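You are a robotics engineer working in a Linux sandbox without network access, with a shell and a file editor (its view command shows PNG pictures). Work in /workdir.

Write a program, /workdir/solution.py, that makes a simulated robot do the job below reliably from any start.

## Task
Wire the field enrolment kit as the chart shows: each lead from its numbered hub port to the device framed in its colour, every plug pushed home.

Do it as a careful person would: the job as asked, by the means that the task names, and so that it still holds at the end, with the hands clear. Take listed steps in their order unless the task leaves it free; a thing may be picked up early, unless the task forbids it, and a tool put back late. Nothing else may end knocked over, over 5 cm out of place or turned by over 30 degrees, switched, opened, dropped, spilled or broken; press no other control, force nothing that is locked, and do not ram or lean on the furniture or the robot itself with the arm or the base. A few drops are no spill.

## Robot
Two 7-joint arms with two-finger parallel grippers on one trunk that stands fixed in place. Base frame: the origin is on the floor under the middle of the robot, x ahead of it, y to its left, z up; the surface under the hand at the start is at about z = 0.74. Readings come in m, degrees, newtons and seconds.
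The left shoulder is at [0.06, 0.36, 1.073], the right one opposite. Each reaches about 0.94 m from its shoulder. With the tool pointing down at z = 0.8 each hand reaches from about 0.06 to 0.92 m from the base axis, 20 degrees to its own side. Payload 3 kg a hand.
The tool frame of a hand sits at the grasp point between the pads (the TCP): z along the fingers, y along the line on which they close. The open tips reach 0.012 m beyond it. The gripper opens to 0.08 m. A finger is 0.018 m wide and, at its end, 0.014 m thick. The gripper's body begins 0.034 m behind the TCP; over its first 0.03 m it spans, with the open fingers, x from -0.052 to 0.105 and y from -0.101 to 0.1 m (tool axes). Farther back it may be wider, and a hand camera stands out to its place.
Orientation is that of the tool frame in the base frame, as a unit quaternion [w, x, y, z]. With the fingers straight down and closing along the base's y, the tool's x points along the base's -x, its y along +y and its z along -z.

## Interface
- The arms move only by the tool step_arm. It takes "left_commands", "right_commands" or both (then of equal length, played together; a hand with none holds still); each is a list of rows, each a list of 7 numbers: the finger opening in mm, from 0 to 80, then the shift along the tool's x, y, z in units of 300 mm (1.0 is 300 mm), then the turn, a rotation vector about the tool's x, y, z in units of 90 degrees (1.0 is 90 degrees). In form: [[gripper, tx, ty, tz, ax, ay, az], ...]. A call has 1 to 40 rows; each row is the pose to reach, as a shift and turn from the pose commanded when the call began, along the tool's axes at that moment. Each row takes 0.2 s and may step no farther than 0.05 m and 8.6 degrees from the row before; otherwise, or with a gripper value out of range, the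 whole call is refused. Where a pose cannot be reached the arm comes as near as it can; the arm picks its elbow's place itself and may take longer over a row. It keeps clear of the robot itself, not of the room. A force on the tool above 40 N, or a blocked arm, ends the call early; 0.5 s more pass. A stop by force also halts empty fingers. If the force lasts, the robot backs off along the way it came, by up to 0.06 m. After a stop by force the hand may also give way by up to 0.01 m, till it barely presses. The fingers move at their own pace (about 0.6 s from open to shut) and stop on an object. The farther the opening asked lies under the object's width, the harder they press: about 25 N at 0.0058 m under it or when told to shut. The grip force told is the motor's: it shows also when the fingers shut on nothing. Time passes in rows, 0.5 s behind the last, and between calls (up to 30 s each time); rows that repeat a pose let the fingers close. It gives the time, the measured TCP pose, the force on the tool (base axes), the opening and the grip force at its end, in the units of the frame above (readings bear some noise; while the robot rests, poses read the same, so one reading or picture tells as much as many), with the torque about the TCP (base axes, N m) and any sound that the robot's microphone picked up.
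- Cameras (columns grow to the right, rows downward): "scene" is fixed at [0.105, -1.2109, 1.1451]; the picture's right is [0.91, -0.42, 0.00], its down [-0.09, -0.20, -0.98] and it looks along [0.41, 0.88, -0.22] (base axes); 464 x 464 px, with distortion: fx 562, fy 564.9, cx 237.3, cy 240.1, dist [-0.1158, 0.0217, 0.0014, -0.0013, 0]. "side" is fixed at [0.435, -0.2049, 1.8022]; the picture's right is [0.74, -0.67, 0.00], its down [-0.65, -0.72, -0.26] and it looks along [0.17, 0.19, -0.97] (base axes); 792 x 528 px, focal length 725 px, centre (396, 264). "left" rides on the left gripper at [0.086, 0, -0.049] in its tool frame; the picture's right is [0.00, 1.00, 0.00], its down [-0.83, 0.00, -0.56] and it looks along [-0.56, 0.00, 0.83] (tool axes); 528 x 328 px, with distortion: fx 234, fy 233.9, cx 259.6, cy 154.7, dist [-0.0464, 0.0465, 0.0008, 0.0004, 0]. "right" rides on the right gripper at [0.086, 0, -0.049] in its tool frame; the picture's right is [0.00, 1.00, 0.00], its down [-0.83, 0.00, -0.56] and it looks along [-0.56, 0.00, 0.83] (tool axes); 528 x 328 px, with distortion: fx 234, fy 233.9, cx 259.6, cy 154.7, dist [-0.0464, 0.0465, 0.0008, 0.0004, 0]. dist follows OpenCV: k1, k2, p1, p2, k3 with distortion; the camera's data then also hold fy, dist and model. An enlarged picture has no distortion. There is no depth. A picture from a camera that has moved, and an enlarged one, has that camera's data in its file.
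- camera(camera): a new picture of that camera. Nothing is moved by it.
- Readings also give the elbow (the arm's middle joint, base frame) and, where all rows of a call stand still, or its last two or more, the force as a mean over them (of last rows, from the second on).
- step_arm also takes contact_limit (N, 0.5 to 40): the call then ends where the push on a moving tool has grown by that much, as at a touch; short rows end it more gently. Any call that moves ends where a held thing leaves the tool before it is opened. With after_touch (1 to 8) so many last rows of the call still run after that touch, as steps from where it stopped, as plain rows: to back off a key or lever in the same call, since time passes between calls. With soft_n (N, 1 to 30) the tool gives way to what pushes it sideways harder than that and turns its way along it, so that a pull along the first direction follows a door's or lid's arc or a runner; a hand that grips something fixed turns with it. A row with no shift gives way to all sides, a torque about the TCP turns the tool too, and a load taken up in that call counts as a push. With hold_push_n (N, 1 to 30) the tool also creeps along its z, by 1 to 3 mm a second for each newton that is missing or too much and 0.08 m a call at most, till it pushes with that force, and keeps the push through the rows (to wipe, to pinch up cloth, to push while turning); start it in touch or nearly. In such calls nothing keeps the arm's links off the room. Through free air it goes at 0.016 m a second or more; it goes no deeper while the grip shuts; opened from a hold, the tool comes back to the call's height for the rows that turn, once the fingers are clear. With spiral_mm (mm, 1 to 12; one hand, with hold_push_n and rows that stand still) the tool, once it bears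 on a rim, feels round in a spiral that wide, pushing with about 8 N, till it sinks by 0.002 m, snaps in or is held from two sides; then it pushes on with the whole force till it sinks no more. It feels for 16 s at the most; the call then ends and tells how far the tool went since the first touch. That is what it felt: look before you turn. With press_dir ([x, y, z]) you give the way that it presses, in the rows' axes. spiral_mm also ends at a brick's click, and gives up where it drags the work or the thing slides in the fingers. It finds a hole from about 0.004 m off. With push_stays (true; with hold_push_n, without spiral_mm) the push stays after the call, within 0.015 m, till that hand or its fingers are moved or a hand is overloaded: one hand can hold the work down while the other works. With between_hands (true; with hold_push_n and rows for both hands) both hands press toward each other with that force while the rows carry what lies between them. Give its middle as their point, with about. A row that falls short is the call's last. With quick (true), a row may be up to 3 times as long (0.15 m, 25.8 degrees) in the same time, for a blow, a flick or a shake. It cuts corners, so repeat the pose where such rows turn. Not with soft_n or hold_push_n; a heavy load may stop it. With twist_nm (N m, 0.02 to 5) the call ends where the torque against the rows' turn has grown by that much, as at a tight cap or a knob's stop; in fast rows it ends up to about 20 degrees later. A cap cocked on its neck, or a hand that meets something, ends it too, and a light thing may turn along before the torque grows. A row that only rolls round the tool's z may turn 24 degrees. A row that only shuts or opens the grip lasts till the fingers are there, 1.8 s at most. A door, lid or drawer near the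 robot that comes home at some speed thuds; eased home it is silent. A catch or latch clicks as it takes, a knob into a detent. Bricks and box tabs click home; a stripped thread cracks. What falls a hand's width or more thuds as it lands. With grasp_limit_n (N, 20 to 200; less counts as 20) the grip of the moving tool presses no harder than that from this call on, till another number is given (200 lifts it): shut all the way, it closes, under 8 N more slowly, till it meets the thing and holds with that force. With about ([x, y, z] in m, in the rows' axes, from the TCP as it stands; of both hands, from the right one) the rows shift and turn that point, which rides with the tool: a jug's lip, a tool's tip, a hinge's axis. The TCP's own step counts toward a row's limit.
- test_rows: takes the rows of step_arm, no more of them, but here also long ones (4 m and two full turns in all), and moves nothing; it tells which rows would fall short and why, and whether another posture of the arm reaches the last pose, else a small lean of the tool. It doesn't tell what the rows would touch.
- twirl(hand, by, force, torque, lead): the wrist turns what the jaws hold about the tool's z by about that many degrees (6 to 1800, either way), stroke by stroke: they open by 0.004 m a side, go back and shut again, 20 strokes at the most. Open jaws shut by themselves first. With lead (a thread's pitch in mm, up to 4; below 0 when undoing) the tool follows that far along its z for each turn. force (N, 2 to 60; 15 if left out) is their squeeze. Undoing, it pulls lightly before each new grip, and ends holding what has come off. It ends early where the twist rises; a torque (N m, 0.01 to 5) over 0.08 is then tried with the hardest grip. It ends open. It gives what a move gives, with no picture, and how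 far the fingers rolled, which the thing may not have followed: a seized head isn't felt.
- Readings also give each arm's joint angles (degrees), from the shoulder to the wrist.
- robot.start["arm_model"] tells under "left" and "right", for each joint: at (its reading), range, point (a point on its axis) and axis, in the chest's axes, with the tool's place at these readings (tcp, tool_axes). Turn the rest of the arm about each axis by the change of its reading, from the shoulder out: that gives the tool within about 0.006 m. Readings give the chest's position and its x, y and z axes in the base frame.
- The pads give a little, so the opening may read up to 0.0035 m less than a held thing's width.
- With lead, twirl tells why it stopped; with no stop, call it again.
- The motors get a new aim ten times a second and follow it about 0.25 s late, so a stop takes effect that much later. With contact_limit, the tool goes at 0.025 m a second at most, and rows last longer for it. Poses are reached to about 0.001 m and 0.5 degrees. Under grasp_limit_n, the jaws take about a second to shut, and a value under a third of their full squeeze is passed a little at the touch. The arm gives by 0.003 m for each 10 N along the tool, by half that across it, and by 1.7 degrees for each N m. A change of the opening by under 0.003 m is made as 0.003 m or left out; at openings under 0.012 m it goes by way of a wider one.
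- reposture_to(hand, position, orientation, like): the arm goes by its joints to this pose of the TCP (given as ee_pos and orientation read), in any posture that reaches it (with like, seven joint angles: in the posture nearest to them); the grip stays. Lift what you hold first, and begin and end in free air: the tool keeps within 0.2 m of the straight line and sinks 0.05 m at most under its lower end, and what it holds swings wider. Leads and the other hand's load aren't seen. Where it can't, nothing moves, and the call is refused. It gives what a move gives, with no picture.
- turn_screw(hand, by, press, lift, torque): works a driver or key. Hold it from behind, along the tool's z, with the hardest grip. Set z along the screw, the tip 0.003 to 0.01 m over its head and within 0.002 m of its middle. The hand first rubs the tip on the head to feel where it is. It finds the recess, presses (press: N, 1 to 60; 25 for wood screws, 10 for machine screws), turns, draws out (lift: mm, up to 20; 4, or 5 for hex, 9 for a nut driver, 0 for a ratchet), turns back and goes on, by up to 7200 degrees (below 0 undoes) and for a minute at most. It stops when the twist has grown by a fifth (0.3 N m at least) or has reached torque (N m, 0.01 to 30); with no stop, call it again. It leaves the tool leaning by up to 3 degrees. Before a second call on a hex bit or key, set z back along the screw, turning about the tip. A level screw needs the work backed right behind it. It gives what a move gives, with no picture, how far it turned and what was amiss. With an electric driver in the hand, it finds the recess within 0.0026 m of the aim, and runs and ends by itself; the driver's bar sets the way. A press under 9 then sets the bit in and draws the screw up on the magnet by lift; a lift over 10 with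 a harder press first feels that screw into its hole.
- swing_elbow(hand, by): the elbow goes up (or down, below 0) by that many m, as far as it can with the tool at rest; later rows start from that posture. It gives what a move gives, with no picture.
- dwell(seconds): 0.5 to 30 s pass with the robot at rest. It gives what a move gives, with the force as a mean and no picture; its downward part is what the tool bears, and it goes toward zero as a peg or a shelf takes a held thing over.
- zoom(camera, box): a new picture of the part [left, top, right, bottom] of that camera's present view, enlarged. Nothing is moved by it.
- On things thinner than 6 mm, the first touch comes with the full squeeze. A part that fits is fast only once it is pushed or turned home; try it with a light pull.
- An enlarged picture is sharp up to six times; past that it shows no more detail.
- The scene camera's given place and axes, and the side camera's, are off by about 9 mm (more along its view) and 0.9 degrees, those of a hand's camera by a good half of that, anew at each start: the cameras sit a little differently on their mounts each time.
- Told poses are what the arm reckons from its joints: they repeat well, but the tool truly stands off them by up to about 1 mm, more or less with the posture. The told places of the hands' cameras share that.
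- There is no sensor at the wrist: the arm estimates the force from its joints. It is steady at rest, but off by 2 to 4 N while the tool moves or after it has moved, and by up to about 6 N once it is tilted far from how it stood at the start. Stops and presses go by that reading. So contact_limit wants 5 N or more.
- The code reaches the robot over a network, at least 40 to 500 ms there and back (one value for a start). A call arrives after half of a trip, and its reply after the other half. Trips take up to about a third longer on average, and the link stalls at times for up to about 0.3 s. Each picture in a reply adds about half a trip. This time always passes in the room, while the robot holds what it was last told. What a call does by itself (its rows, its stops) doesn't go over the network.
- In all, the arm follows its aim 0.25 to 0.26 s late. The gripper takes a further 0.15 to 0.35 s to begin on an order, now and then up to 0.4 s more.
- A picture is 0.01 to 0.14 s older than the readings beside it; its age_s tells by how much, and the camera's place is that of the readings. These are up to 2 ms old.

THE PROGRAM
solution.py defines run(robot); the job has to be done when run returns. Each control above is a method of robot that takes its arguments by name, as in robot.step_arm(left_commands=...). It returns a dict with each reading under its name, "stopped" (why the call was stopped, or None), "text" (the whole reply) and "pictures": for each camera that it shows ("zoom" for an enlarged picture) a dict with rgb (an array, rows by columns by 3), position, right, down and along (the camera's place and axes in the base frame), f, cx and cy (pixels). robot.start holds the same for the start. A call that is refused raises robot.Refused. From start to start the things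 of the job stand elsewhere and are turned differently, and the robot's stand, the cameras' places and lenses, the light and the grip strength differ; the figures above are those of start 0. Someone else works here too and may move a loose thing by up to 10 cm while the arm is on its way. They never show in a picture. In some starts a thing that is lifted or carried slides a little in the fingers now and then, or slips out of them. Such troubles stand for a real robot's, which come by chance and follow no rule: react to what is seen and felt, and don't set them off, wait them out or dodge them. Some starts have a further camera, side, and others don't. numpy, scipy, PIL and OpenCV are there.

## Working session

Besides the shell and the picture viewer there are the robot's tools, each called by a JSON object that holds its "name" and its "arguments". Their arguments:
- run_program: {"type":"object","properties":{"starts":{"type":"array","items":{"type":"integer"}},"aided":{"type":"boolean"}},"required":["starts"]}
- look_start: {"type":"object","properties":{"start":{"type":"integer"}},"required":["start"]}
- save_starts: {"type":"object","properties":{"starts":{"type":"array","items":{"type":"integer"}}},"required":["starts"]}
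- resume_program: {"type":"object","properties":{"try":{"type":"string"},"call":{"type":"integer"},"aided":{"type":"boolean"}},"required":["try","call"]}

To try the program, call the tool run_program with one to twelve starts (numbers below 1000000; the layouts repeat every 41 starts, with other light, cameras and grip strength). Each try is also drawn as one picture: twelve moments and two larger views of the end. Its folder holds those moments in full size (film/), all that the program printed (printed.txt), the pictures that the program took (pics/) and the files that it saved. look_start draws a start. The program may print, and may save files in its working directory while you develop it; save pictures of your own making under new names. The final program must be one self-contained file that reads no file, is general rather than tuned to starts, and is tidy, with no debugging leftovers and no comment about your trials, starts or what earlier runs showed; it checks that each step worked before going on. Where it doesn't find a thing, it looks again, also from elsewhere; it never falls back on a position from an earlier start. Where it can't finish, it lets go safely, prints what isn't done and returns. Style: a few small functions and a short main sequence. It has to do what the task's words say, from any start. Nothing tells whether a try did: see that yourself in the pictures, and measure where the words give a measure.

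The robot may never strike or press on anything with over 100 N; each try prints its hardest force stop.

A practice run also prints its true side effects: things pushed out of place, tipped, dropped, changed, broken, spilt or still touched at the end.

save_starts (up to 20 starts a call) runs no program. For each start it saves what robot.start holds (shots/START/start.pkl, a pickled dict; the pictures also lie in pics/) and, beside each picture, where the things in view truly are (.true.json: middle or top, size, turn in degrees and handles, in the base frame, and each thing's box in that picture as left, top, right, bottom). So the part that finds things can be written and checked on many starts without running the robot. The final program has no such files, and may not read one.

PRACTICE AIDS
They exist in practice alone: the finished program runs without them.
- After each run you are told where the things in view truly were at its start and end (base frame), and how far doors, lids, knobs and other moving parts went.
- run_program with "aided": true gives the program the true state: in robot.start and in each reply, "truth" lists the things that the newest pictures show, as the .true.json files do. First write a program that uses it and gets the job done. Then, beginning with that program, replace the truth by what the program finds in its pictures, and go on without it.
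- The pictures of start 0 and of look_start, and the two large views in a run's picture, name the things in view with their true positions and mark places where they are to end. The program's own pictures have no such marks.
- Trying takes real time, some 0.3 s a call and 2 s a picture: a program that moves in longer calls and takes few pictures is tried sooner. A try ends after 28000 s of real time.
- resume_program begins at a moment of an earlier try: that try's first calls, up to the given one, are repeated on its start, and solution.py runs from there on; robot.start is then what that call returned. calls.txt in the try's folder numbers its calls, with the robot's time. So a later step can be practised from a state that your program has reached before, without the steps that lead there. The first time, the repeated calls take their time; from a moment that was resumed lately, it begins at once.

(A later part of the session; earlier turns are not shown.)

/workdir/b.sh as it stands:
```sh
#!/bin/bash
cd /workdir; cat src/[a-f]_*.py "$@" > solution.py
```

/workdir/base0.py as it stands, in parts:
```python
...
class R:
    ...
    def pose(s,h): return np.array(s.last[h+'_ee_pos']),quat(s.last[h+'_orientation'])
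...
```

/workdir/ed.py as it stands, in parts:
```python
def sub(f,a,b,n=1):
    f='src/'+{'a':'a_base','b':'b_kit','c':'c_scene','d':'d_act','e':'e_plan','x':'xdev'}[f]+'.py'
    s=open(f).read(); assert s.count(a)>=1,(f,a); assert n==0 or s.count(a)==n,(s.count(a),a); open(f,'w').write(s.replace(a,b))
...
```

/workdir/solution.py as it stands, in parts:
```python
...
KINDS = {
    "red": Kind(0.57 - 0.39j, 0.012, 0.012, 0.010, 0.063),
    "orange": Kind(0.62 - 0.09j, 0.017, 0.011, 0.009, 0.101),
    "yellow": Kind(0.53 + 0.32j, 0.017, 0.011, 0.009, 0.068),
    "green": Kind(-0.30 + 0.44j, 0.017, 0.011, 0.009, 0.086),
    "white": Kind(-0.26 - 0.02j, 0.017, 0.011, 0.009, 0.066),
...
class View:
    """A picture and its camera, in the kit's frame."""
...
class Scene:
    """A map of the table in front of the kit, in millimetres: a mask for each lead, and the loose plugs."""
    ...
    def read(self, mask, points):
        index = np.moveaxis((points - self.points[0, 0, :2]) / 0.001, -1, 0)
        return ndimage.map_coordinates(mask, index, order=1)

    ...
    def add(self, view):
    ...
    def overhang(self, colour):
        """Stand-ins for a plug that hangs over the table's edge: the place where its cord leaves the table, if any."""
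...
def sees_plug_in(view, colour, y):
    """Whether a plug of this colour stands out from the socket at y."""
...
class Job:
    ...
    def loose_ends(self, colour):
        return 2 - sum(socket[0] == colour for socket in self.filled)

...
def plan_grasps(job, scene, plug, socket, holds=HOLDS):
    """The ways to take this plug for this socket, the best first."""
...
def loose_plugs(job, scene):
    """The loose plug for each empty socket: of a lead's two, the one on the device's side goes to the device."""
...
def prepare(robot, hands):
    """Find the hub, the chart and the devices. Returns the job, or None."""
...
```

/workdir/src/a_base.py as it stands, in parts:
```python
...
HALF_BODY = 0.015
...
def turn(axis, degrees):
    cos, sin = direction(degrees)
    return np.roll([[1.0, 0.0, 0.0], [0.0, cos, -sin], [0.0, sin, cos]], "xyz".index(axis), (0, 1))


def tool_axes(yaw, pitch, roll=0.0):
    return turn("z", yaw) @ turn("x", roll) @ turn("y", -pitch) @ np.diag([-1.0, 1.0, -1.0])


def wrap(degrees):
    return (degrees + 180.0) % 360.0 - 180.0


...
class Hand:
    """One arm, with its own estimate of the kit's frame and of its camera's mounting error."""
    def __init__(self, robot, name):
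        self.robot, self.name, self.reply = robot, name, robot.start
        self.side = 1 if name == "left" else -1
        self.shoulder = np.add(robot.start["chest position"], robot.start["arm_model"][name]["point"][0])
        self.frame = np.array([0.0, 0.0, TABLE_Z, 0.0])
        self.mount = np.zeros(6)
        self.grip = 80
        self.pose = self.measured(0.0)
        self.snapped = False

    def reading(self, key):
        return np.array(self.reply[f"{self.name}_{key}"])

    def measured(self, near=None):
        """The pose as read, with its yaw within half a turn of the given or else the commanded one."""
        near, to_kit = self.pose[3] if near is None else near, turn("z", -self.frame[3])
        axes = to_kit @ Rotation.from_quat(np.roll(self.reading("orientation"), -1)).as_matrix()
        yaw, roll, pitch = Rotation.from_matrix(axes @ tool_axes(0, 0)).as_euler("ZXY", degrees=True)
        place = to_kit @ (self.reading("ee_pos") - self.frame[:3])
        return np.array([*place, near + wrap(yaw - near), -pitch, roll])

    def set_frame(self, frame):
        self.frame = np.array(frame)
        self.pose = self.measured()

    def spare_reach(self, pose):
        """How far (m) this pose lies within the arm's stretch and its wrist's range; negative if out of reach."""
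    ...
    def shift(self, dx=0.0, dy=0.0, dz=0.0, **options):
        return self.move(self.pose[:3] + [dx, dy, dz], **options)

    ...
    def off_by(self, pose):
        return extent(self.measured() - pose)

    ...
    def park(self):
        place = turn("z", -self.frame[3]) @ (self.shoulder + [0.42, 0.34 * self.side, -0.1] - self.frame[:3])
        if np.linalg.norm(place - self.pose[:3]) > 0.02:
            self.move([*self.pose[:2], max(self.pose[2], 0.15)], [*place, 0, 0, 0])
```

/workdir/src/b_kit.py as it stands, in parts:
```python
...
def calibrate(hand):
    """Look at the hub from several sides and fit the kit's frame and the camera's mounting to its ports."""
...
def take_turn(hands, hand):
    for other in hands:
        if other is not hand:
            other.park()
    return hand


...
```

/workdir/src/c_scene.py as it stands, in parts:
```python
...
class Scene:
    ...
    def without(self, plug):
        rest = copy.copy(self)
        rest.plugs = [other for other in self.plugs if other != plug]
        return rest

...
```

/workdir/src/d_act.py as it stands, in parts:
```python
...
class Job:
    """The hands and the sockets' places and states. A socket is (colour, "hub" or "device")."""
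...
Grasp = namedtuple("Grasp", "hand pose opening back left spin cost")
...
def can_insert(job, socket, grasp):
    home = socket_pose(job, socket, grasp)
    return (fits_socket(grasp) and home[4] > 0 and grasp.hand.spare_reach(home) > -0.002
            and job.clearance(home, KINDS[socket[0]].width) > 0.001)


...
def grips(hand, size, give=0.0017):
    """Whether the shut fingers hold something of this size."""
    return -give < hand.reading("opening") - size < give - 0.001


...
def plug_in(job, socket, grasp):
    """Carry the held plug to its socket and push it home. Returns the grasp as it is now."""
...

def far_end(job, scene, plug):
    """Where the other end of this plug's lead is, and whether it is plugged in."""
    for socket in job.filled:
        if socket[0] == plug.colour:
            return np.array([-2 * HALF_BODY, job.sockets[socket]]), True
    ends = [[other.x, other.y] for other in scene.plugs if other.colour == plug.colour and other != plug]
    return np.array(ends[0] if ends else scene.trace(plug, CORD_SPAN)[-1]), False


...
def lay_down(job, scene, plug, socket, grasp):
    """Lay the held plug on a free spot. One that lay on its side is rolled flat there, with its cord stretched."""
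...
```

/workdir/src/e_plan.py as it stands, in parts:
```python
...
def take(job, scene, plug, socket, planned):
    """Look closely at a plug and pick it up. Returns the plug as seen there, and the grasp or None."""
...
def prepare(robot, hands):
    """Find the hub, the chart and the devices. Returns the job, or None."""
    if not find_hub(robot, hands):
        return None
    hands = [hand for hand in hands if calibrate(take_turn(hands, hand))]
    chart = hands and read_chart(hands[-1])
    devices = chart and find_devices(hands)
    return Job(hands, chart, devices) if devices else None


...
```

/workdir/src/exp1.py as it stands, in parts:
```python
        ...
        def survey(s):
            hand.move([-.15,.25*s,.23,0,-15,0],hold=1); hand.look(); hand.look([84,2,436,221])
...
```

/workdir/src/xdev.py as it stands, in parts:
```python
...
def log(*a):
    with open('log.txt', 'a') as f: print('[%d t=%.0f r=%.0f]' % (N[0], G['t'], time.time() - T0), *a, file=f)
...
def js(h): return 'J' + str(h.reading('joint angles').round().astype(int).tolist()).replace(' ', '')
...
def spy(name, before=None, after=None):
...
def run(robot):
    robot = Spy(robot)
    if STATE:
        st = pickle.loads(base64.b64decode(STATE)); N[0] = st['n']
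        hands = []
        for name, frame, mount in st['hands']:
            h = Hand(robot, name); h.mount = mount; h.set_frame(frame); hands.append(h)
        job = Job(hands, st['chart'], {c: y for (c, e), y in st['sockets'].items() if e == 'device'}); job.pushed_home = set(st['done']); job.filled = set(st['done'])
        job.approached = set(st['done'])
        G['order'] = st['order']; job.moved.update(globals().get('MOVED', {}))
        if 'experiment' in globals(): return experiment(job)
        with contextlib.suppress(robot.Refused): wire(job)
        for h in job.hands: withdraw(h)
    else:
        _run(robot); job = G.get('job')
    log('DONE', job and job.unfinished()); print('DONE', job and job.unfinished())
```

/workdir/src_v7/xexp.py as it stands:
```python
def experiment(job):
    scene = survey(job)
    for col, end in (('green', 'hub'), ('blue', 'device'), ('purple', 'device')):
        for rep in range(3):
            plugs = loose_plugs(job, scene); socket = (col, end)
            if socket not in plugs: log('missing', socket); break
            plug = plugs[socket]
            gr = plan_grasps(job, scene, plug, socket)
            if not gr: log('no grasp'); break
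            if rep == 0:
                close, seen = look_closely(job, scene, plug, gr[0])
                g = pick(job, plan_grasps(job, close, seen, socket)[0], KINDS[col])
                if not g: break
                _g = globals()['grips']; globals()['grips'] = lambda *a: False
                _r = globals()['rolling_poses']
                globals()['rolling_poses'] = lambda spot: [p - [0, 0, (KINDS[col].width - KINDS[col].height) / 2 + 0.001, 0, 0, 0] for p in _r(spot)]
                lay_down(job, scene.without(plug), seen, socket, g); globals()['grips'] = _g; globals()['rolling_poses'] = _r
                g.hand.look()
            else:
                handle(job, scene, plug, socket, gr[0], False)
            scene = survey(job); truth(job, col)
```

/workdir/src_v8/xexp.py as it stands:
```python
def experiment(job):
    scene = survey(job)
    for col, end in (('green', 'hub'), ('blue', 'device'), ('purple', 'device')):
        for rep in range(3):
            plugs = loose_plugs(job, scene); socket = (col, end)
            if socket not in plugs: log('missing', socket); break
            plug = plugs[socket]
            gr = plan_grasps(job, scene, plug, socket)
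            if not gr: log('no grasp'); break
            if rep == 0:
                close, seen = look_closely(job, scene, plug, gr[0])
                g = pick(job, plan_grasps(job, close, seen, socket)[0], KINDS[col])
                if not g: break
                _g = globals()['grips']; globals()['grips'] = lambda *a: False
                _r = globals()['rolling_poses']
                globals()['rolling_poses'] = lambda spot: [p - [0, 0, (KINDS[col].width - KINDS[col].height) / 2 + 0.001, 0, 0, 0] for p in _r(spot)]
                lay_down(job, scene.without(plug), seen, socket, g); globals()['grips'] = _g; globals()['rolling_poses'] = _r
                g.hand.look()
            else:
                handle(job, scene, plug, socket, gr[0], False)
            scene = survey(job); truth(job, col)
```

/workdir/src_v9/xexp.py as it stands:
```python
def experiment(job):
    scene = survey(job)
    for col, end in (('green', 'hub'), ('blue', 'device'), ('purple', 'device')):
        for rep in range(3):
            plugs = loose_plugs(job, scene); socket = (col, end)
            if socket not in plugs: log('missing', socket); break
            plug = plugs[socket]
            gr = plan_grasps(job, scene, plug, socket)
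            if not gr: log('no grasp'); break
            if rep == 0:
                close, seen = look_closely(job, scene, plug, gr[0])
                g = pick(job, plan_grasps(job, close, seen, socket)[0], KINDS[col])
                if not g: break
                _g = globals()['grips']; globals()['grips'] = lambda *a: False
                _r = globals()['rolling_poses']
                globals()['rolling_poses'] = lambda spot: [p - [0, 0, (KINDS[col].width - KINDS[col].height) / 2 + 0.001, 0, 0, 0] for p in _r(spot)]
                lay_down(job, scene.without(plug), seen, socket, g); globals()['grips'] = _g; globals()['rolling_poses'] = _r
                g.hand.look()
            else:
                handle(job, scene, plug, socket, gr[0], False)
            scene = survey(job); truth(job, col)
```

View /workdir/v/m1.png

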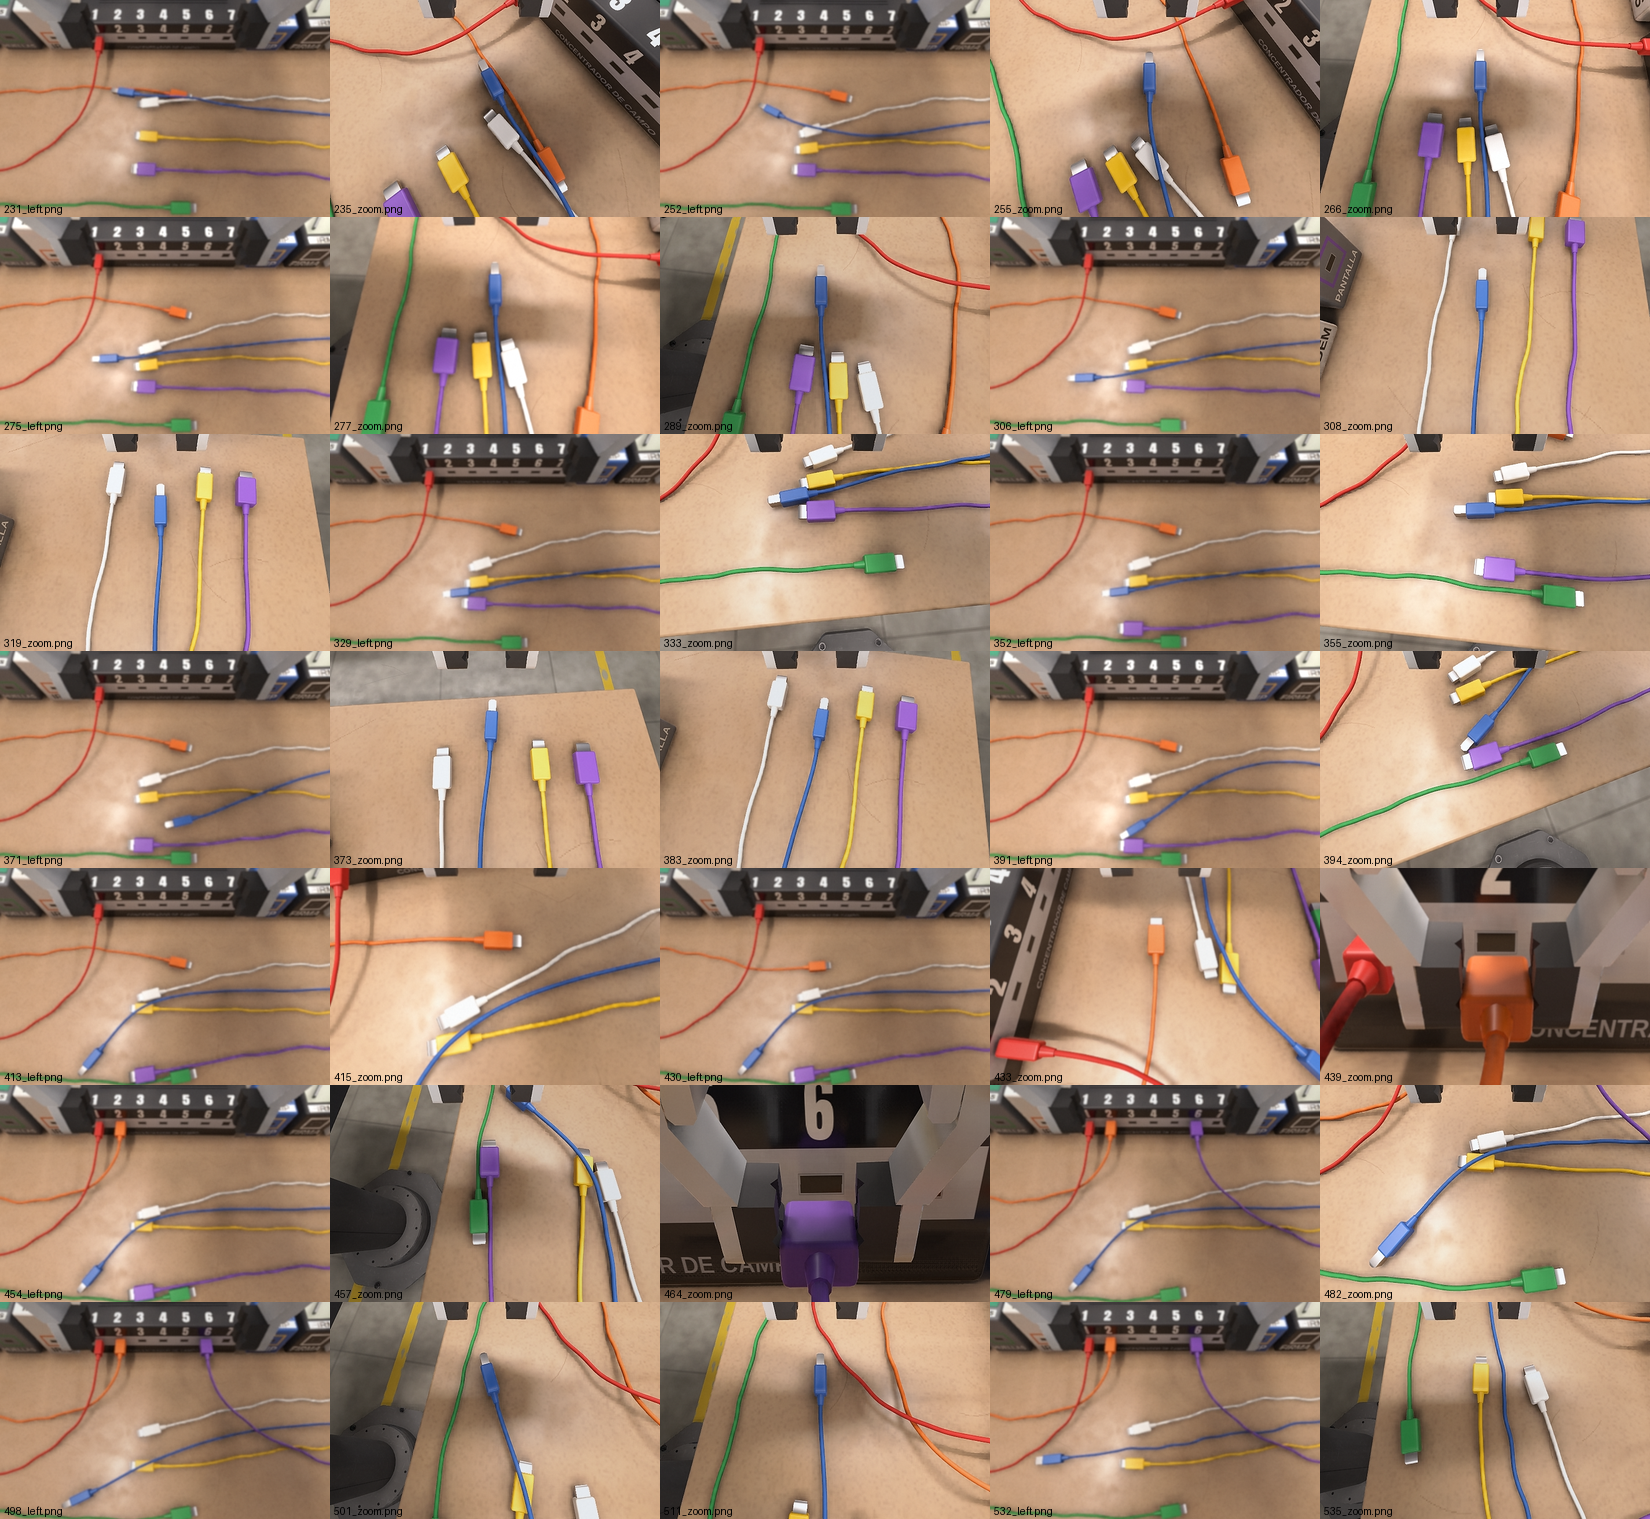

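View /workdir/v/m.png

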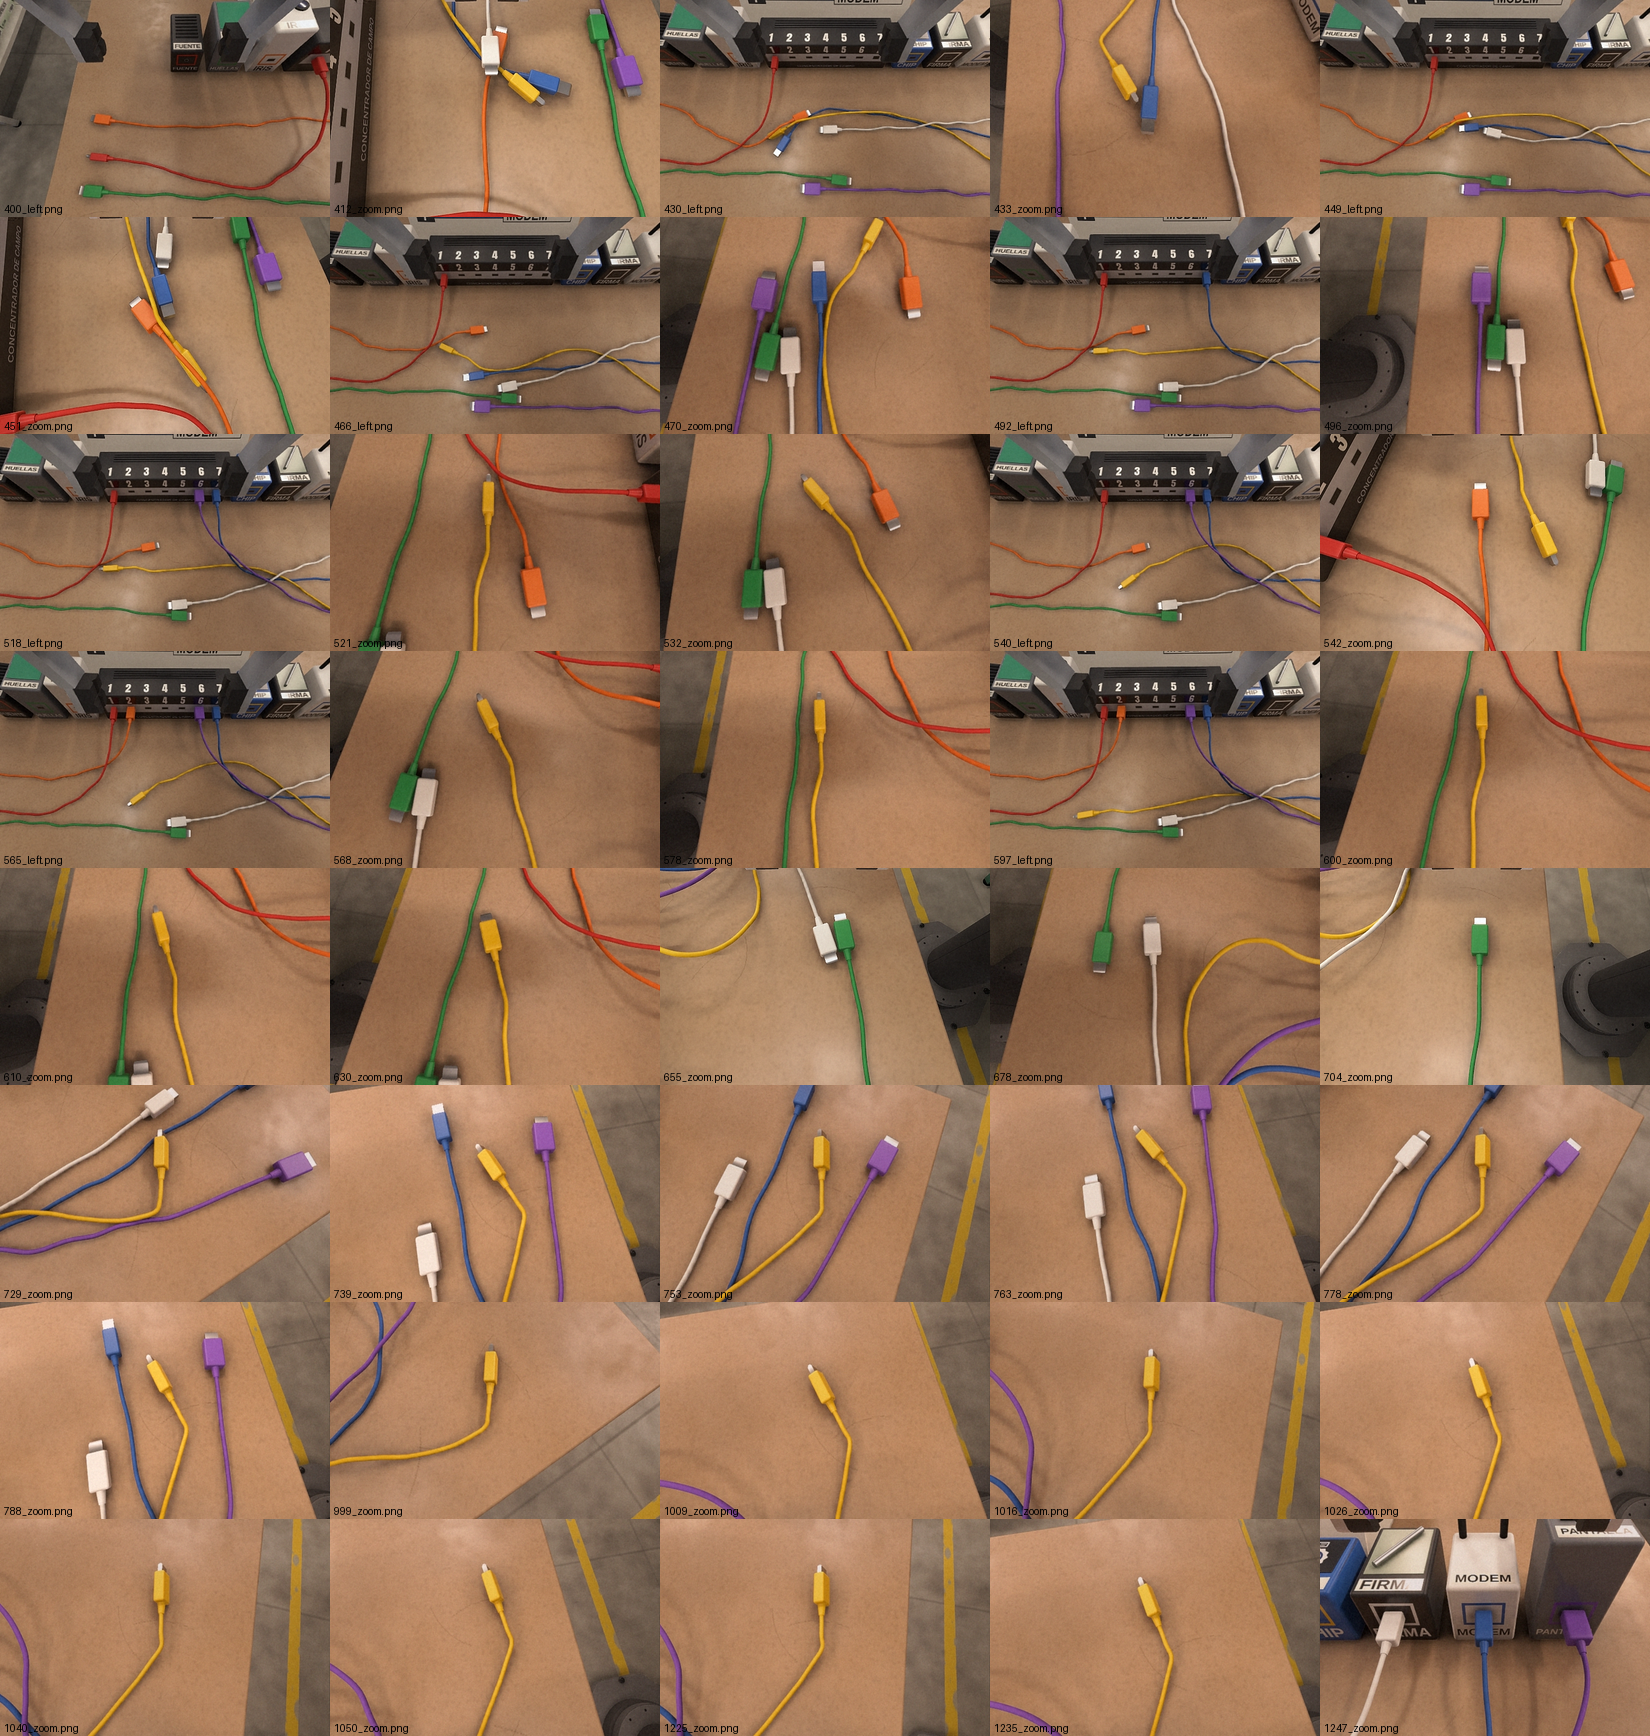

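```bash
cd /workdir && for f in src/exp?.py src/xexp.py src/xlim.py; do echo "-- $f"; head -c 330 $f; echo; done; grep -il "handover\|hand_over" src*/*.py t_*.py
```

```text
-- src/exp1.py
def run(robot):
    t0=time.time()
    robot = Spy(robot)
    hands = [Hand(robot, 'left'), Hand(robot, 'right')]
    print(find_hub(robot, hands), hands[0].frame, time.time()-t0)
    for hand, other in (hands, hands[::-1]):
        other.park()
        ok = calibrate(hand); print(hand.name, ok, hand.frame, hand.mount, hand.repl
-- src/exp2.py
def reposture(hand, pose):
    to_base = turn('z', hand.frame[3])
    pos = hand.frame[:3] + to_base @ pose[:3]
    q = np.roll(Rotation.from_matrix(to_base @ tool_axes(*pose[3:])).as_quat(), 1)
    hand.reply = hand.robot.reposture_to(hand=hand.name, position=pos.tolist(), orientation=q.tolist(), like=[0, 0, 0, 110, 0, 70, 0])

-- src/exp3.py

def tip_over(job, hand, kind, way, run, rise):
    aside = way * np.append(direction(hand.pose[3] + 90), 0.0)
    hand.shift(grip=46, hold=2)
    start = hand.pose[:3] + aside * (0.021 - kind.height / 2) + [0, 0, 0.002]
    for f in (0.2, 0.4, 0.6, 0.8, 1.0):
        hand.move(start, step=0.004) if f == 0.2 else None
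        ha
-- src/exp4.py

def experiment(job):
    for k in range(9):
        scene = survey(job)
        near = [p for p in scene.plugs if p.x > -0.1 and p.colour in COLOURS]
        if not any(free_up(job, scene, p, BODY_HOLDS) for p in sorted(near, key=lambda p: -p.x)): break
COLOURS = ('white', 'blue')

-- src/exp5.py

def experiment(job):
    scene = survey(job)
    L, R = job.hands
    # lean limits on a free patch of table
    for pitch in (25, 30, 34, 38):
        ahead, up = low_edge(pitch)
        pose = np.array([-0.10, 0.47, -up, 0, pitch, 0])
        travel(job, L, pose + [0, 0, 0.06, 0, 0, 0], pose + [0, 0, 0.035, 0, 0, 0], grip=0)

-- src/exp6.py

TIPS = {'red': (0.002, 0.0095), 'blue': (0.006, 0.011), 'purple': (0.007, 0.008)}
def pinch_pose(plug, pitch, out):
    half, top = TIPS.get(plug.colour, (0.006, 0.0078))
    yaw = wrap(plug.heading - 90 * np.sign(plug.heading))
    ahead, up = low_edge(pitch)
    height = top - (out - half) * np.tan(np.radians(pitch)) - 0.0005
-- src/xexp.py
DZ, OPT, REP = 0.0, {}, 3
def experiment(job):
    h = job.hands[0]; h.grip = 22; rng = np.random.default_rng(1)
    base = np.array([-0.2128, -0.2335, 0.0178 + DZ, -105, 14, 0])
    for k in range(REP):
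        pose = base + (k > 0) * np.array([rng.uniform(-.0012, .0012), 0, rng.uniform(-.0007, .0007), 0, 0, 0])
        if k: h
-- src/xlim.py
LIMIT = 420
_rf = roll_flat
def roll_flat(job, hand, spot, way): return _rf(job, hand, spot, -way)
```

{"name": "save_starts", "arguments": {"starts": [449,428,437]}}

```text
shots/449: start.pkl, pics/000_scene.true.json, pics/000_right.true.json, pics/000_left.true.json, pics/000_side.true.json
shots/428: start.pkl, pics/000_scene.true.json, pics/000_right.true.json, pics/000_left.true.json, pics/000_side.true.json
shots/437: start.pkl, pics/000_scene.true.json, pics/000_right.true.json, pics/000_left.true.json, pics/000_side.true.json
```

```bash
cd /workdir && cp solution.py solution_v11.py && cat > rb.py <<'E'
"""rebuild a job from an unaided run's pictures"""
import glob,json,pickle,types,re
from PIL import Image
exec(''.join(open(f).read() for f in sorted(glob.glob('src/[a-f]_*.py'))))
def ps(p): return '%s(%.0f %.0f %.0f %.2f)' % (p.colour[:3], p.x * 1e3, p.y * 1e3, p.heading, p.score)
def gs(g): return '%s p%.0f b%.0f s%d c%.2f' % (g.hand.name[0], g.pose[4], g.back * 1e3, g.spin, g.cost)
class Run:
    def __init__(s,name):
        s.d='runs/'+name; st=name.split('start')[1]
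        s.files={int(p.split('/')[-1].split('_')[0]):p for p in glob.glob(s.d+'/pics/*.png')}
        s.nums=sorted(n for n in s.files if n)
        s.call=dict(zip(s.nums,[int(l.split()[0]) for l in open(s.d+'/calls.txt') if l.split()[-1] in('camera','zoom')]))
        start=pickle.load(open((glob.glob('shots/%s/start.pkl'%st)or['shots/449/start.pkl'])[0],'rb'))
        for h in('left','right'): start['pictures'][h]=s.load(s.d+'/pics/000_%s.png'%h)
        robot=types.SimpleNamespace(start=start); it=iter(s.nums)
        class H(Hand):
            def move(h,*w,**k): return True
            def look(h,box=None): return View(s.load(s.files[next(it)]),h.frame,h.mount)
        s.job=prepare(robot,[H(robot,'left'),H(robot,'right')])
    def load(s,p):
        d=json.load(open(p[:-3]+'json')); d={k:np.array(v) if isinstance(v,list) else v for k,v in d.items()}
        d['rgb']=np.array(Image.open(p).convert('RGB')); return d
    def scene(s,*ns):
        sc=Scene(); job=s.job; job.filled=set()
        for n in ns:
            h=[h for h in job.hands if h.name in s.files[n].split('/')[-1]][0]; v=View(s.load(s.files[n]),h.frame,h.mount); sc.add(v)
            job.filled|={k for k in job.sockets if sees_plug_in(v,k[0],job.sockets[k])}
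        ends=[[p for p in sc.plugs if p.colour==c]+sc.overhang(c) for c in KINDS]
        sc.plugs=[p for c,pl in zip(KINDS,ends) for p in pl[:job.loose_ends(c)]]; job.pushed_home=set(job.filled)
        pickle.dump(dict(hands=[(h.name,h.frame,h.mount) for h in job.hands],chart=job.chart,sockets=job.sockets,done=job.filled,order=None),open(s.d+'/s%03d.pkl'%s.call[ns[-1]],'wb'))
        return sc
E
cat > t1.py <<'E'
from rb import *
r=Run('044_start449'); k=('white','hub')
for ns in [(40,42,46),(142,144,150),(164,166,170),(185,187,190),(205,207,210),(225,227,230),(246,249,252),(271,275,278),(292,295,298),(314,316,319),(332,334,337),(366,368,372),(392,397,400),(449,451,454),(693,698,701)]:
    sc=r.scene(*ns); P=loose_plugs(r.job,sc)
    print(ns[-1],r.call[ns[-1]],*( [ps(P[k]),[gs(g) for g in plan_grasps(r.job,sc,P[k],k)[:2]]] if k in P else [[ps(p) for p in sc.plugs if p.colour=='white']]))
r=Run('044_start428')
for ns in [(224,228,231),(247,249,252),(301,303,306),(885,887,890)]:
    sc=r.scene(*ns); print(ns[-1],r.call[ns[-1]],[ps(p) for p in sc.plugs if p.colour in('blue','green')])
r=Run('044_start437')
for ns in [(513,515,518),(720,722,726),(1237,1239)]:
    sc=r.scene(*ns); print(ns[-1],r.call[ns[-1]],[ps(p) for p in sc.plugs if p.colour in('yellow',)])
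E
python3 t1.py
```

```text
46 37 whi(-32 304 90 0.85) ['l p25 b0 s-90 c0.93', 'l p20 b0 s-90 c0.98']
150 121 whi(-32 305 90 0.83) ['l p25 b0 s-90 c2.77', 'l p20 b0 s-90 c2.82']
170 138 whi(-32 305 90 0.84) ['l p25 b0 s-90 c0.84', 'l p20 b0 s-90 c0.89']
190 156 whi(-30 306 86 0.85) ['l p25 b0 s-90 c0.84', 'l p20 b0 s-90 c0.89']
210 174 whi(-33 298 88 0.84) ['l p25 b0 s-90 c0.84', 'l p20 b0 s-90 c0.89']
230 192 whi(-20 115 80 0.90) ['l p25 b0 s-90 c0.84', 'r p25 b0 s-90 c0.85']
252 212 whi(-23 72 69 0.96) []
278 237 whi(-24 71 70 0.95) []
298 255 whi(-23 72 70 0.94) []
319 275 whi(-22 70 70 0.99) []
337 292 whi(-22 71 70 0.98) []
372 325 whi(-21 72 71 0.93) []
400 352 whi(-21 73 72 0.98) []
454 404 whi(-21 73 71 0.89) []
701 642 whi(-30 37 50 0.95) []
231 195 ['gre(-280 -26 -92 1.00)', 'gre(-270 523 89 0.93)', 'blu(-152 -477 -92 0.96)', 'blu(-93 69 78 0.93)']
252 214 ['gre(-280 -26 -92 1.00)', 'gre(-270 522 90 0.93)', 'blu(-147 -450 -89 0.99)', 'blu(-128 89 63 0.94)']
306 264 ['gre(-280 -26 -90 1.00)', 'gre(-270 522 90 0.92)', 'blu(-143 -434 -83 0.96)', 'blu(-212 108 92 0.96)']
890 828 ['gre(-85 60 129 0.96)']
518 467 ['yel(-215 -391 -44 0.98)', 'yel(-158 110 94 0.91)']
726 668 ['yel(-200 -389 -28 0.92)']
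1239 1172 ['yel(-202 -495 -77 0.93)']
```

```bash
cd /workdir && python3 - <<'E'
from ed import *
sub('a','''def wrap(degrees):''','''def tool_angles(axes, near):
    """The yaw (within half a turn of the given one), pitch and roll of a tool with these axes."""
    yaw, roll, pitch = Rotation.from_matrix(axes @ tool_axes(0, 0)).as_euler("ZXY", degrees=True)
    return near + wrap(yaw - near), -pitch, roll


def wrap(degrees):''')
sub('a','''        yaw, roll, pitch = Rotation.from_matrix(axes @ tool_axes(0, 0)).as_euler("ZXY", degrees=True)
        place = to_kit @ (self.reading("ee_pos") - self.frame[:3])
        return np.array([*place, near + wrap(yaw - near), -pitch, roll])
''','''        return np.array([*to_kit @ (self.reading("ee_pos") - self.frame[:3]), *tool_angles(axes, near)])
''')
sub('a','''        self.snapped = False
''','''        self.snapped = False
        self.partner = None
''')
sub('e','''    hands = [hand for hand in hands if calibrate(take_turn(hands, hand))]
''','''    hands[0].partner, hands[1].partner = hands[::-1]
    hands = [hand for hand in hands if calibrate(take_turn(hands, hand))]
    if len(hands) == 1:
        hands[0].partner.set_frame(hands[0].frame)
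''')
sub('x','''        job = Job(hands, st['chart']''','''        if len(hands) == 1:
            o = Hand(robot, 'right'); o.set_frame(hands[0].frame); hands[0].partner = o
        else: hands[0].partner, hands[1].partner = hands[::-1]
        job = Job(hands, st['chart']''')
sub('d','''def far_end(job, scene, plug):''','''def meeting(grasp, kind, y):
    """The poses in which a hand holds out its plug at y, on its side and flat, and those in which its partner
    waits before the plug's tip, pinches it and turns it."""
    heading, lean, middle = -90 * grasp.hand.side, 35, np.array([-0.19, y, 0.12])
    axes, facing = turn("z", heading) @ turn("y", -lean), tool_axes(-heading, 90 - lean)
    offers = [[*middle + axes @ [-grasp.back, 0, grasp.pose[2] - size / 2], heading, grasp.pose[4] + lean, 0]
              for size in (kind.width, kind.height)]
    pinches = [[*middle + axes @ [HALF_BODY + gap, 0, 0], *tool_angles(facing @ turn("z", -share * heading), 0)]
               for gap, share in [(0.05, 0)] + [(0.0135, share) for share in np.linspace(0, 1, 13)]]
    return np.array(offers), np.array(pinches)


def turn_flat(grasp, kind):
    """Have the other hand give a quarter turn to a plug that is held on its side, and come back with it."""
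    hand, helper, start = grasp.hand, grasp.hand.partner, grasp.hand.pose
    for y in np.linspace(start[1], -hand.frame[1], 20):
        (offer, regrip), (wait, pinch, *turning) = meeting(grasp, kind, y)
        if min(hand.spare_reach(offer), helper.spare_reach(pinch)) > 0.04:
            break
    helper.park()
    way = [start + [0, 0, 0.02, 0, 0, 0], np.array([min(start[0], -0.14), start[1], 0.08, *start[3:]])]
    hand.move(*way, offer, hold=1, contact_limit=15)
    if hand.off_by(offer) < 0.004:
        helper.move(wait + [0, 0.05 * helper.side, 0.04, 0, 0, 0], wait, grip=24, hold=1)
    if helper.off_by(wait) < 0.004 and helper.move(pinch, step=0.004, hold=1, contact_limit=8):
        helper.shift(grip=0, hold=1, touching=True, grasp_limit_n=60)
        if helper.reading("opening") > 0.002:
            hand.move(regrip, grip=1000 * kind.width + 12, hold=3)
            helper.move(*turning, hold=1)
            hand.shift(grip=0, hold=1, touching=True)
        helper.shift(grip=24, hold=3)
        helper.move(wait[:3])
    helper.park()
    hand.move(*way[::-1], contact_limit=15)


def far_end(job, scene, plug):''')
E
cat > src/exp7.py <<'E'

spy('turn_flat', None, lambda r, g, k: (js(g.hand), js(g.hand.partner)))
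_mv2 = Hand.move
def move2(s, *w, **k):
    r = _mv2(s, *w, **k)
    if _inspect.stack()[1].function == 'turn_flat':
        log('   off', s.name[0], '%.1f' % (1e3 * s.off_by(w[-1]) if len(w[-1]) == 6 else -1), js(s))
        if len(w) > 8 or k.get('contact_limit') == 8: s.partner.look([130, 150, 402, 328])
    return r
Hand.move = move2
def wire(job):
    for colour, end in (('purple', 'hub'), ('blue', 'hub'), ('green', 'device')):
        socket = colour, end
        for k in range(3):
            scene = survey(job); plugs = loose_plugs(job, scene)
            gr = socket in plugs and plan_grasps(job, scene, plugs[socket], socket)
            if not gr: break
            seen, g = take(job, scene, plugs[socket], socket, gr[0])
            if g and can_insert(job, socket, g):
                for _ in range(2):
                    turn_flat(g, KINDS[colour])
                if grips(g.hand, KINDS[colour].width): g = plug_in(job, socket, g)
                if socket not in job.pushed_home: lay_down(job, scene.without(plugs[socket]), seen, socket, g)
                break
            if g: lay_down(job, scene.without(plugs[socket]), seen, socket, g)
    job.unfinished = lambda: []
E
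cat > t2.py <<'E'
from rb import *
np.set_printoptions(suppress=True,precision=3,linewidth=200)
r=Run('044_start449')
for h in r.job.hands:
    g=Grasp(h,np.array([0,0,.0148,0,14,0]),0,.006,0,0,0); o,p=meeting(g,KINDS['yellow'],0)
    print(o[0],p[[1,7,13]])
    print([(round(y,1),round(h.spare_reach(meeting(g,KINDS['yellow'],y)[0][0]),2),round(h.partner.spare_reach(meeting(g,KINDS['yellow'],y)[1][1]),2)) for y in np.arange(-.5,.51,.1).tolist()].__repr__().replace('np.float64',''))
E
python3 t2.py; ./b.sh src/xdev.py src/exp7.py
```

```text
[ -0.19    0.009   0.122 -90.     49.      0.   ] [[-0.19  -0.023  0.136 90.    55.     0.   ]
 [-0.19  -0.023  0.136 60.162 45.281 35.396]
 [-0.19  -0.023  0.136  0.     0.    55.   ]]
[(-0.5, (-0.01), (0.07)), (-0.4, (0.07), (0.09)), (-0.3, (0.11), (0.12)), (-0.2, (0.1), (0.13)), (-0.1, (0.11), (0.13)), (-0.0, (0.13), (0.1)), (0.1, (0.13), (0.09)), (0.2, (0.13), (0.1)), (0.3, (0.1), (0.09)), (0.4, (0.08), (0.01)), (0.5, (0.06), (-0.07))]
[-0.19  -0.009  0.122 90.    49.     0.   ] [[ -0.19    0.023   0.136 -90.     55.     -0.   ]
 [ -0.19    0.023   0.136 -60.162  45.281 -35.396]
 [ -0.19    0.023   0.136   0.      0.    -55.   ]]
[(-0.5, (0.08), (0.01)), (-0.4, (0.1), (0.09)), (-0.3, (0.13), (0.1)), (-0.2, (0.13), (0.09)), (-0.1, (0.13), (0.1)), (-0.0, (0.11), (0.13)), (0.1, (0.1), (0.13)), (0.2, (0.11), (0.12)), (0.3, (0.07), (0.09)), (0.4, (-0.01), (0.07)), (0.5, (-0.09), (0.06))]
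```

{"name": "run_program", "arguments": {"starts": [4,11,38,28], "aided": true}}

```text
start 4: the program ran to its end; ended at 421 s after 184 calls; force stops 0; side effects: none; picture: runs/046_start4/film.png
truly, at the start (base frame, m): red lead middle [0.601, 0.11, 0.743]; red plug middle [0.598, 0.383, 0.746], turned 1.0 degrees; red plug middle [0.604, -0.163, 0.746], turned -179.0 degrees; green lead middle [0.504, -0.017, 0.743]; green plug middle [0.501, 0.256, 0.745], turned 1.0 degrees; green plug middle [0.507, -0.289, 0.745], turned -179.0 degrees; orange lead middle [0.67, 0.01, 0.743]; orange plug middle [0.669, 0.282, 0.745], turned 0.0 degrees; orange plug middle [0.67, -0.263, 0.745], turned -180.0 degrees; yellow lead middle [0.626, 0.025, 0.743]; yellow plug middle [0.626, 0.298, 0.745], turned 0.0 degrees; yellow plug middle [0.627, -0.247, 0.745], turned -180.0 degrees; white lead middle [0.766, -0.087, 0.743]; white plug middle [0.758, 0.186, 0.745], turned 2.0 degrees; white plug middle [0.774, -0.359, 0.745], turned -178.0 degrees; blue lead middle [0.691, -0.076, 0.743]
truly, at the end (base frame, m): red lead middle [0.601, 0.11, 0.743]; red plug middle [0.598, 0.383, 0.746], turned 1.0 degrees; red plug middle [0.604, -0.163, 0.746], turned -179.0 degrees; green lead middle [0.533, 0.274, 0.712]; green plug middle [0.77, 0.277, 0.78], turned -90.0 degrees; green plug middle [0.427, 0.27, 0.517], turned 126.0 degrees; orange lead middle [0.67, 0.009, 0.743]; orange plug middle [0.669, 0.282, 0.745], turned 0.0 degrees; orange plug middle [0.67, -0.263, 0.745], turned -180.0 degrees; yellow lead middle [0.626, 0.025, 0.743]; yellow plug middle [0.626, 0.298, 0.745], turned 0.0 degrees; yellow plug middle [0.627, -0.247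, 0.745], turned -180.0 degrees; white lead middle [0.766, -0.087, 0.743]; white plug middle [0.758, 0.186, 0.745], turned 2.0 degrees; white plug middle [0.774, -0.359, 0.745], turned -178.0 degrees; blue lead middle [0.69, -0.236, 0.753]
DONE []

start 11: the program ran to its end; ended at 534 s after 181 calls; force stops 0; side effects: none; picture: runs/046_start11/film.png
truly, at the start (base frame, m): red lead middle [0.421, 0.404, 0.743]; red plug middle [0.397, 0.676, 0.746], turned 5.0 degrees; red plug middle [0.444, 0.132, 0.746], turned -175.0 degrees; green lead middle [0.307, 0.486, 0.743]; green plug middle [0.31, 0.758, 0.745], turned 3.0 degrees; green plug middle [0.297, 0.213, 0.745], turned 178.0 degrees; orange lead middle [0.565, 0.398, 0.743]; orange plug middle [0.562, 0.67, 0.745], turned 1.0 degrees; orange plug middle [0.568, 0.125, 0.745], turned -179.0 degrees; yellow lead middle [0.516, 0.573, 0.743]; yellow plug middle [0.471, 0.841, 0.745], turned 7.0 degrees; yellow plug middle [0.553, 0.303, 0.745], turned -173.0 degrees; white lead middle [0.494, 0.472, 0.745]; white plug middle [0.521, 0.742, 0.745], turned 1.0 degrees; white plug middle [0.463, 0.202, 0.745], turned 179.0 degrees; blue lead middle [0.494, 0.402, 0.743]
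truly, at the end (base frame, m): red lead middle [0.421, 0.404, 0.743]; red plug middle [0.397, 0.676, 0.746], turned 5.0 degrees; red plug middle [0.444, 0.132, 0.746], turned -175.0 degrees; green lead middle [0.333, 0.773, 0.714]; green plug middle [0.57, 0.778, 0.781], turned 90.0 degrees; green plug middle [0.228, 0.771, 0.516], turned -118.0 degrees; orange lead middle [0.565, 0.398, 0.743]; orange plug middle [0.562, 0.67, 0.745], turned 1.0 degrees; orange plug middle [0.568, 0.125, 0.745], turned -179.0 degrees; yellow lead middle [0.516, 0.573, 0.743]; yellow plug middle [0.471, 0.841, 0.745], turned 7.0 degrees; yellow plug middle [0.553, 0.303, 0.745], turned -173.0 degrees; white lead middle [0.497, 0.471, 0.744]; white plug middle [0.521, 0.742, 0.745], turned -3.0 degrees; white plug middle [0.463, 0.201, 0.745], turned 175.0 degrees; blue lead middle [0.508, 0.313, 0.754]
DONE []

start 38: the program ran to its end; ended at 579 s after 205 calls; force stops 0; side effects: none; picture: runs/046_start38/film.png
truly, at the start (base frame, m): red lead middle [0.373, -0.157, 0.743]; red plug middle [0.355, 0.116, 0.746], turned 4.0 degrees; red plug middle [0.39, -0.429, 0.746], turned -176.0 degrees; green lead middle [0.282, -0.163, 0.743]; green plug middle [0.285, 0.109, 0.745], turned 2.0 degrees; green plug middle [0.279, -0.435, 0.745], turned -180.0 degrees; orange lead middle [0.479, -0.014, 0.743]; orange plug middle [0.425, 0.249, 0.745], turned 1.0 degrees; orange plug middle [0.515, -0.28, 0.745], turned 175.0 degrees; yellow lead middle [0.395, -0.085, 0.743]; yellow plug middle [0.374, 0.187, 0.745], turned 4.0 degrees; yellow plug middle [0.416, -0.357, 0.745], turned -176.0 degrees; white lead middle [0.471, -0.153, 0.743]; white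 plug middle [0.471, 0.119, 0.745], turned 1.0 degrees; white plug middle [0.472, -0.426, 0.745], turned -180.0 degrees; blue lead middle [0.452, 0.068, 0.744]
truly, at the end (base frame, m): red lead middle [0.373, -0.157, 0.743]; red plug middle [0.353, 0.115, 0.746], turned 6.0 degrees; red plug middle [0.39, -0.429, 0.746], turned -176.0 degrees; green lead middle [0.36, 0.037, 0.753]; green plug middle [0.52, 0.228, 0.78], turned 90.0 degrees; green plug middle [0.262, -0.215, 0.745], turned -17.0 degrees; orange lead middle [0.479, -0.014, 0.744]; orange plug middle [0.425, 0.25, 0.745], turned 1.0 degrees; orange plug middle [0.515, -0.28, 0.745], turned 175.0 degrees; yellow lead middle [0.395, -0.085, 0.743]; yellow plug middle [0.374, 0.187, 0.745], turned 4.0 degrees; yellow plug middle [0.416, -0.357, 0.745], turned -176.0 degrees; white lead middle [0.471, -0.153, 0.743]; white plug middle [0.471, 0.119, 0.745], turned 1.0 degrees; white plug middle [0.472, -0.426, 0.745], turned -180.0 degrees; blue lead middle [0.409, -0.074, 0.767]
DONE []

start 28: the program ran to its end; ended at 484 s after 211 calls; force stops 0; side effects: none; picture: runs/046_start28/film.png
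truly, at the start (base frame, m): red lead middle [0.549, -0.15, 0.743]; red plug middle [0.549, 0.123, 0.746], turned 0.0 degrees; red plug middle [0.549, -0.423, 0.746], turned 180.0 degrees; green lead middle [0.485, -0.072, 0.743]; green plug middle [0.508, 0.2, 0.745], turned -5.0 degrees; green plug middle [0.461, -0.343, 0.745], turned 175.0 degrees; orange lead middle [0.622, -0.126, 0.743]; orange plug middle [0.615, 0.145, 0.745], turned -6.0 degrees; orange plug middle [0.626, -0.397, 0.745], turned -179.0 degrees; yellow lead middle [0.615, -0.031, 0.744]; yellow plug middle [0.66, 0.224, 0.745], turned 12.0 degrees; yellow plug middle [0.587, -0.284, 0.745], turned -158.0 degrees; white lead middle [0.692, -0.233, 0.744]; white plug middle [0.725, 0.037, 0.745], turned -3.0 degrees; white plug middle [0.656, -0.503, 0.745], turned 173.0 degrees; blue lead middle [0.714, -0.064, 0.743]
truly, at the end (base frame, m): red lead middle [0.549, -0.15, 0.743]; red plug middle [0.549, 0.123, 0.746], turned 0.0 degrees; red plug middle [0.549, -0.423, 0.746], turned 180.0 degrees; green lead middle [0.507, 0.005, 0.752]; green plug middle [0.719, 0.128, 0.78], turned 90.0 degrees; green plug middle [0.45, -0.218, 0.745], turned 25.0 degrees; orange lead middle [0.623, -0.126, 0.743]; orange plug middle [0.615, 0.145, 0.745], turned -6.0 degrees; orange plug middle [0.626, -0.397, 0.745], turned -179.0 degrees; yellow lead middle [0.573, -0.034, 0.746]; yellow plug middle [0.658, 0.217, 0.745], turned -19.0 degrees; yellow plug middle [0.584, -0.292, 0.745], turned -162.0 degrees; white lead middle [0.682, -0.232, 0.744]; white plug middle [0.723, 0.036, 0.745], turned -14.0 degrees; white plug middle [0.656, -0.503, 0.745], turned 173.0 degrees; blue lead middle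 [0.663, -0.21, 0.757]
DONE []
```

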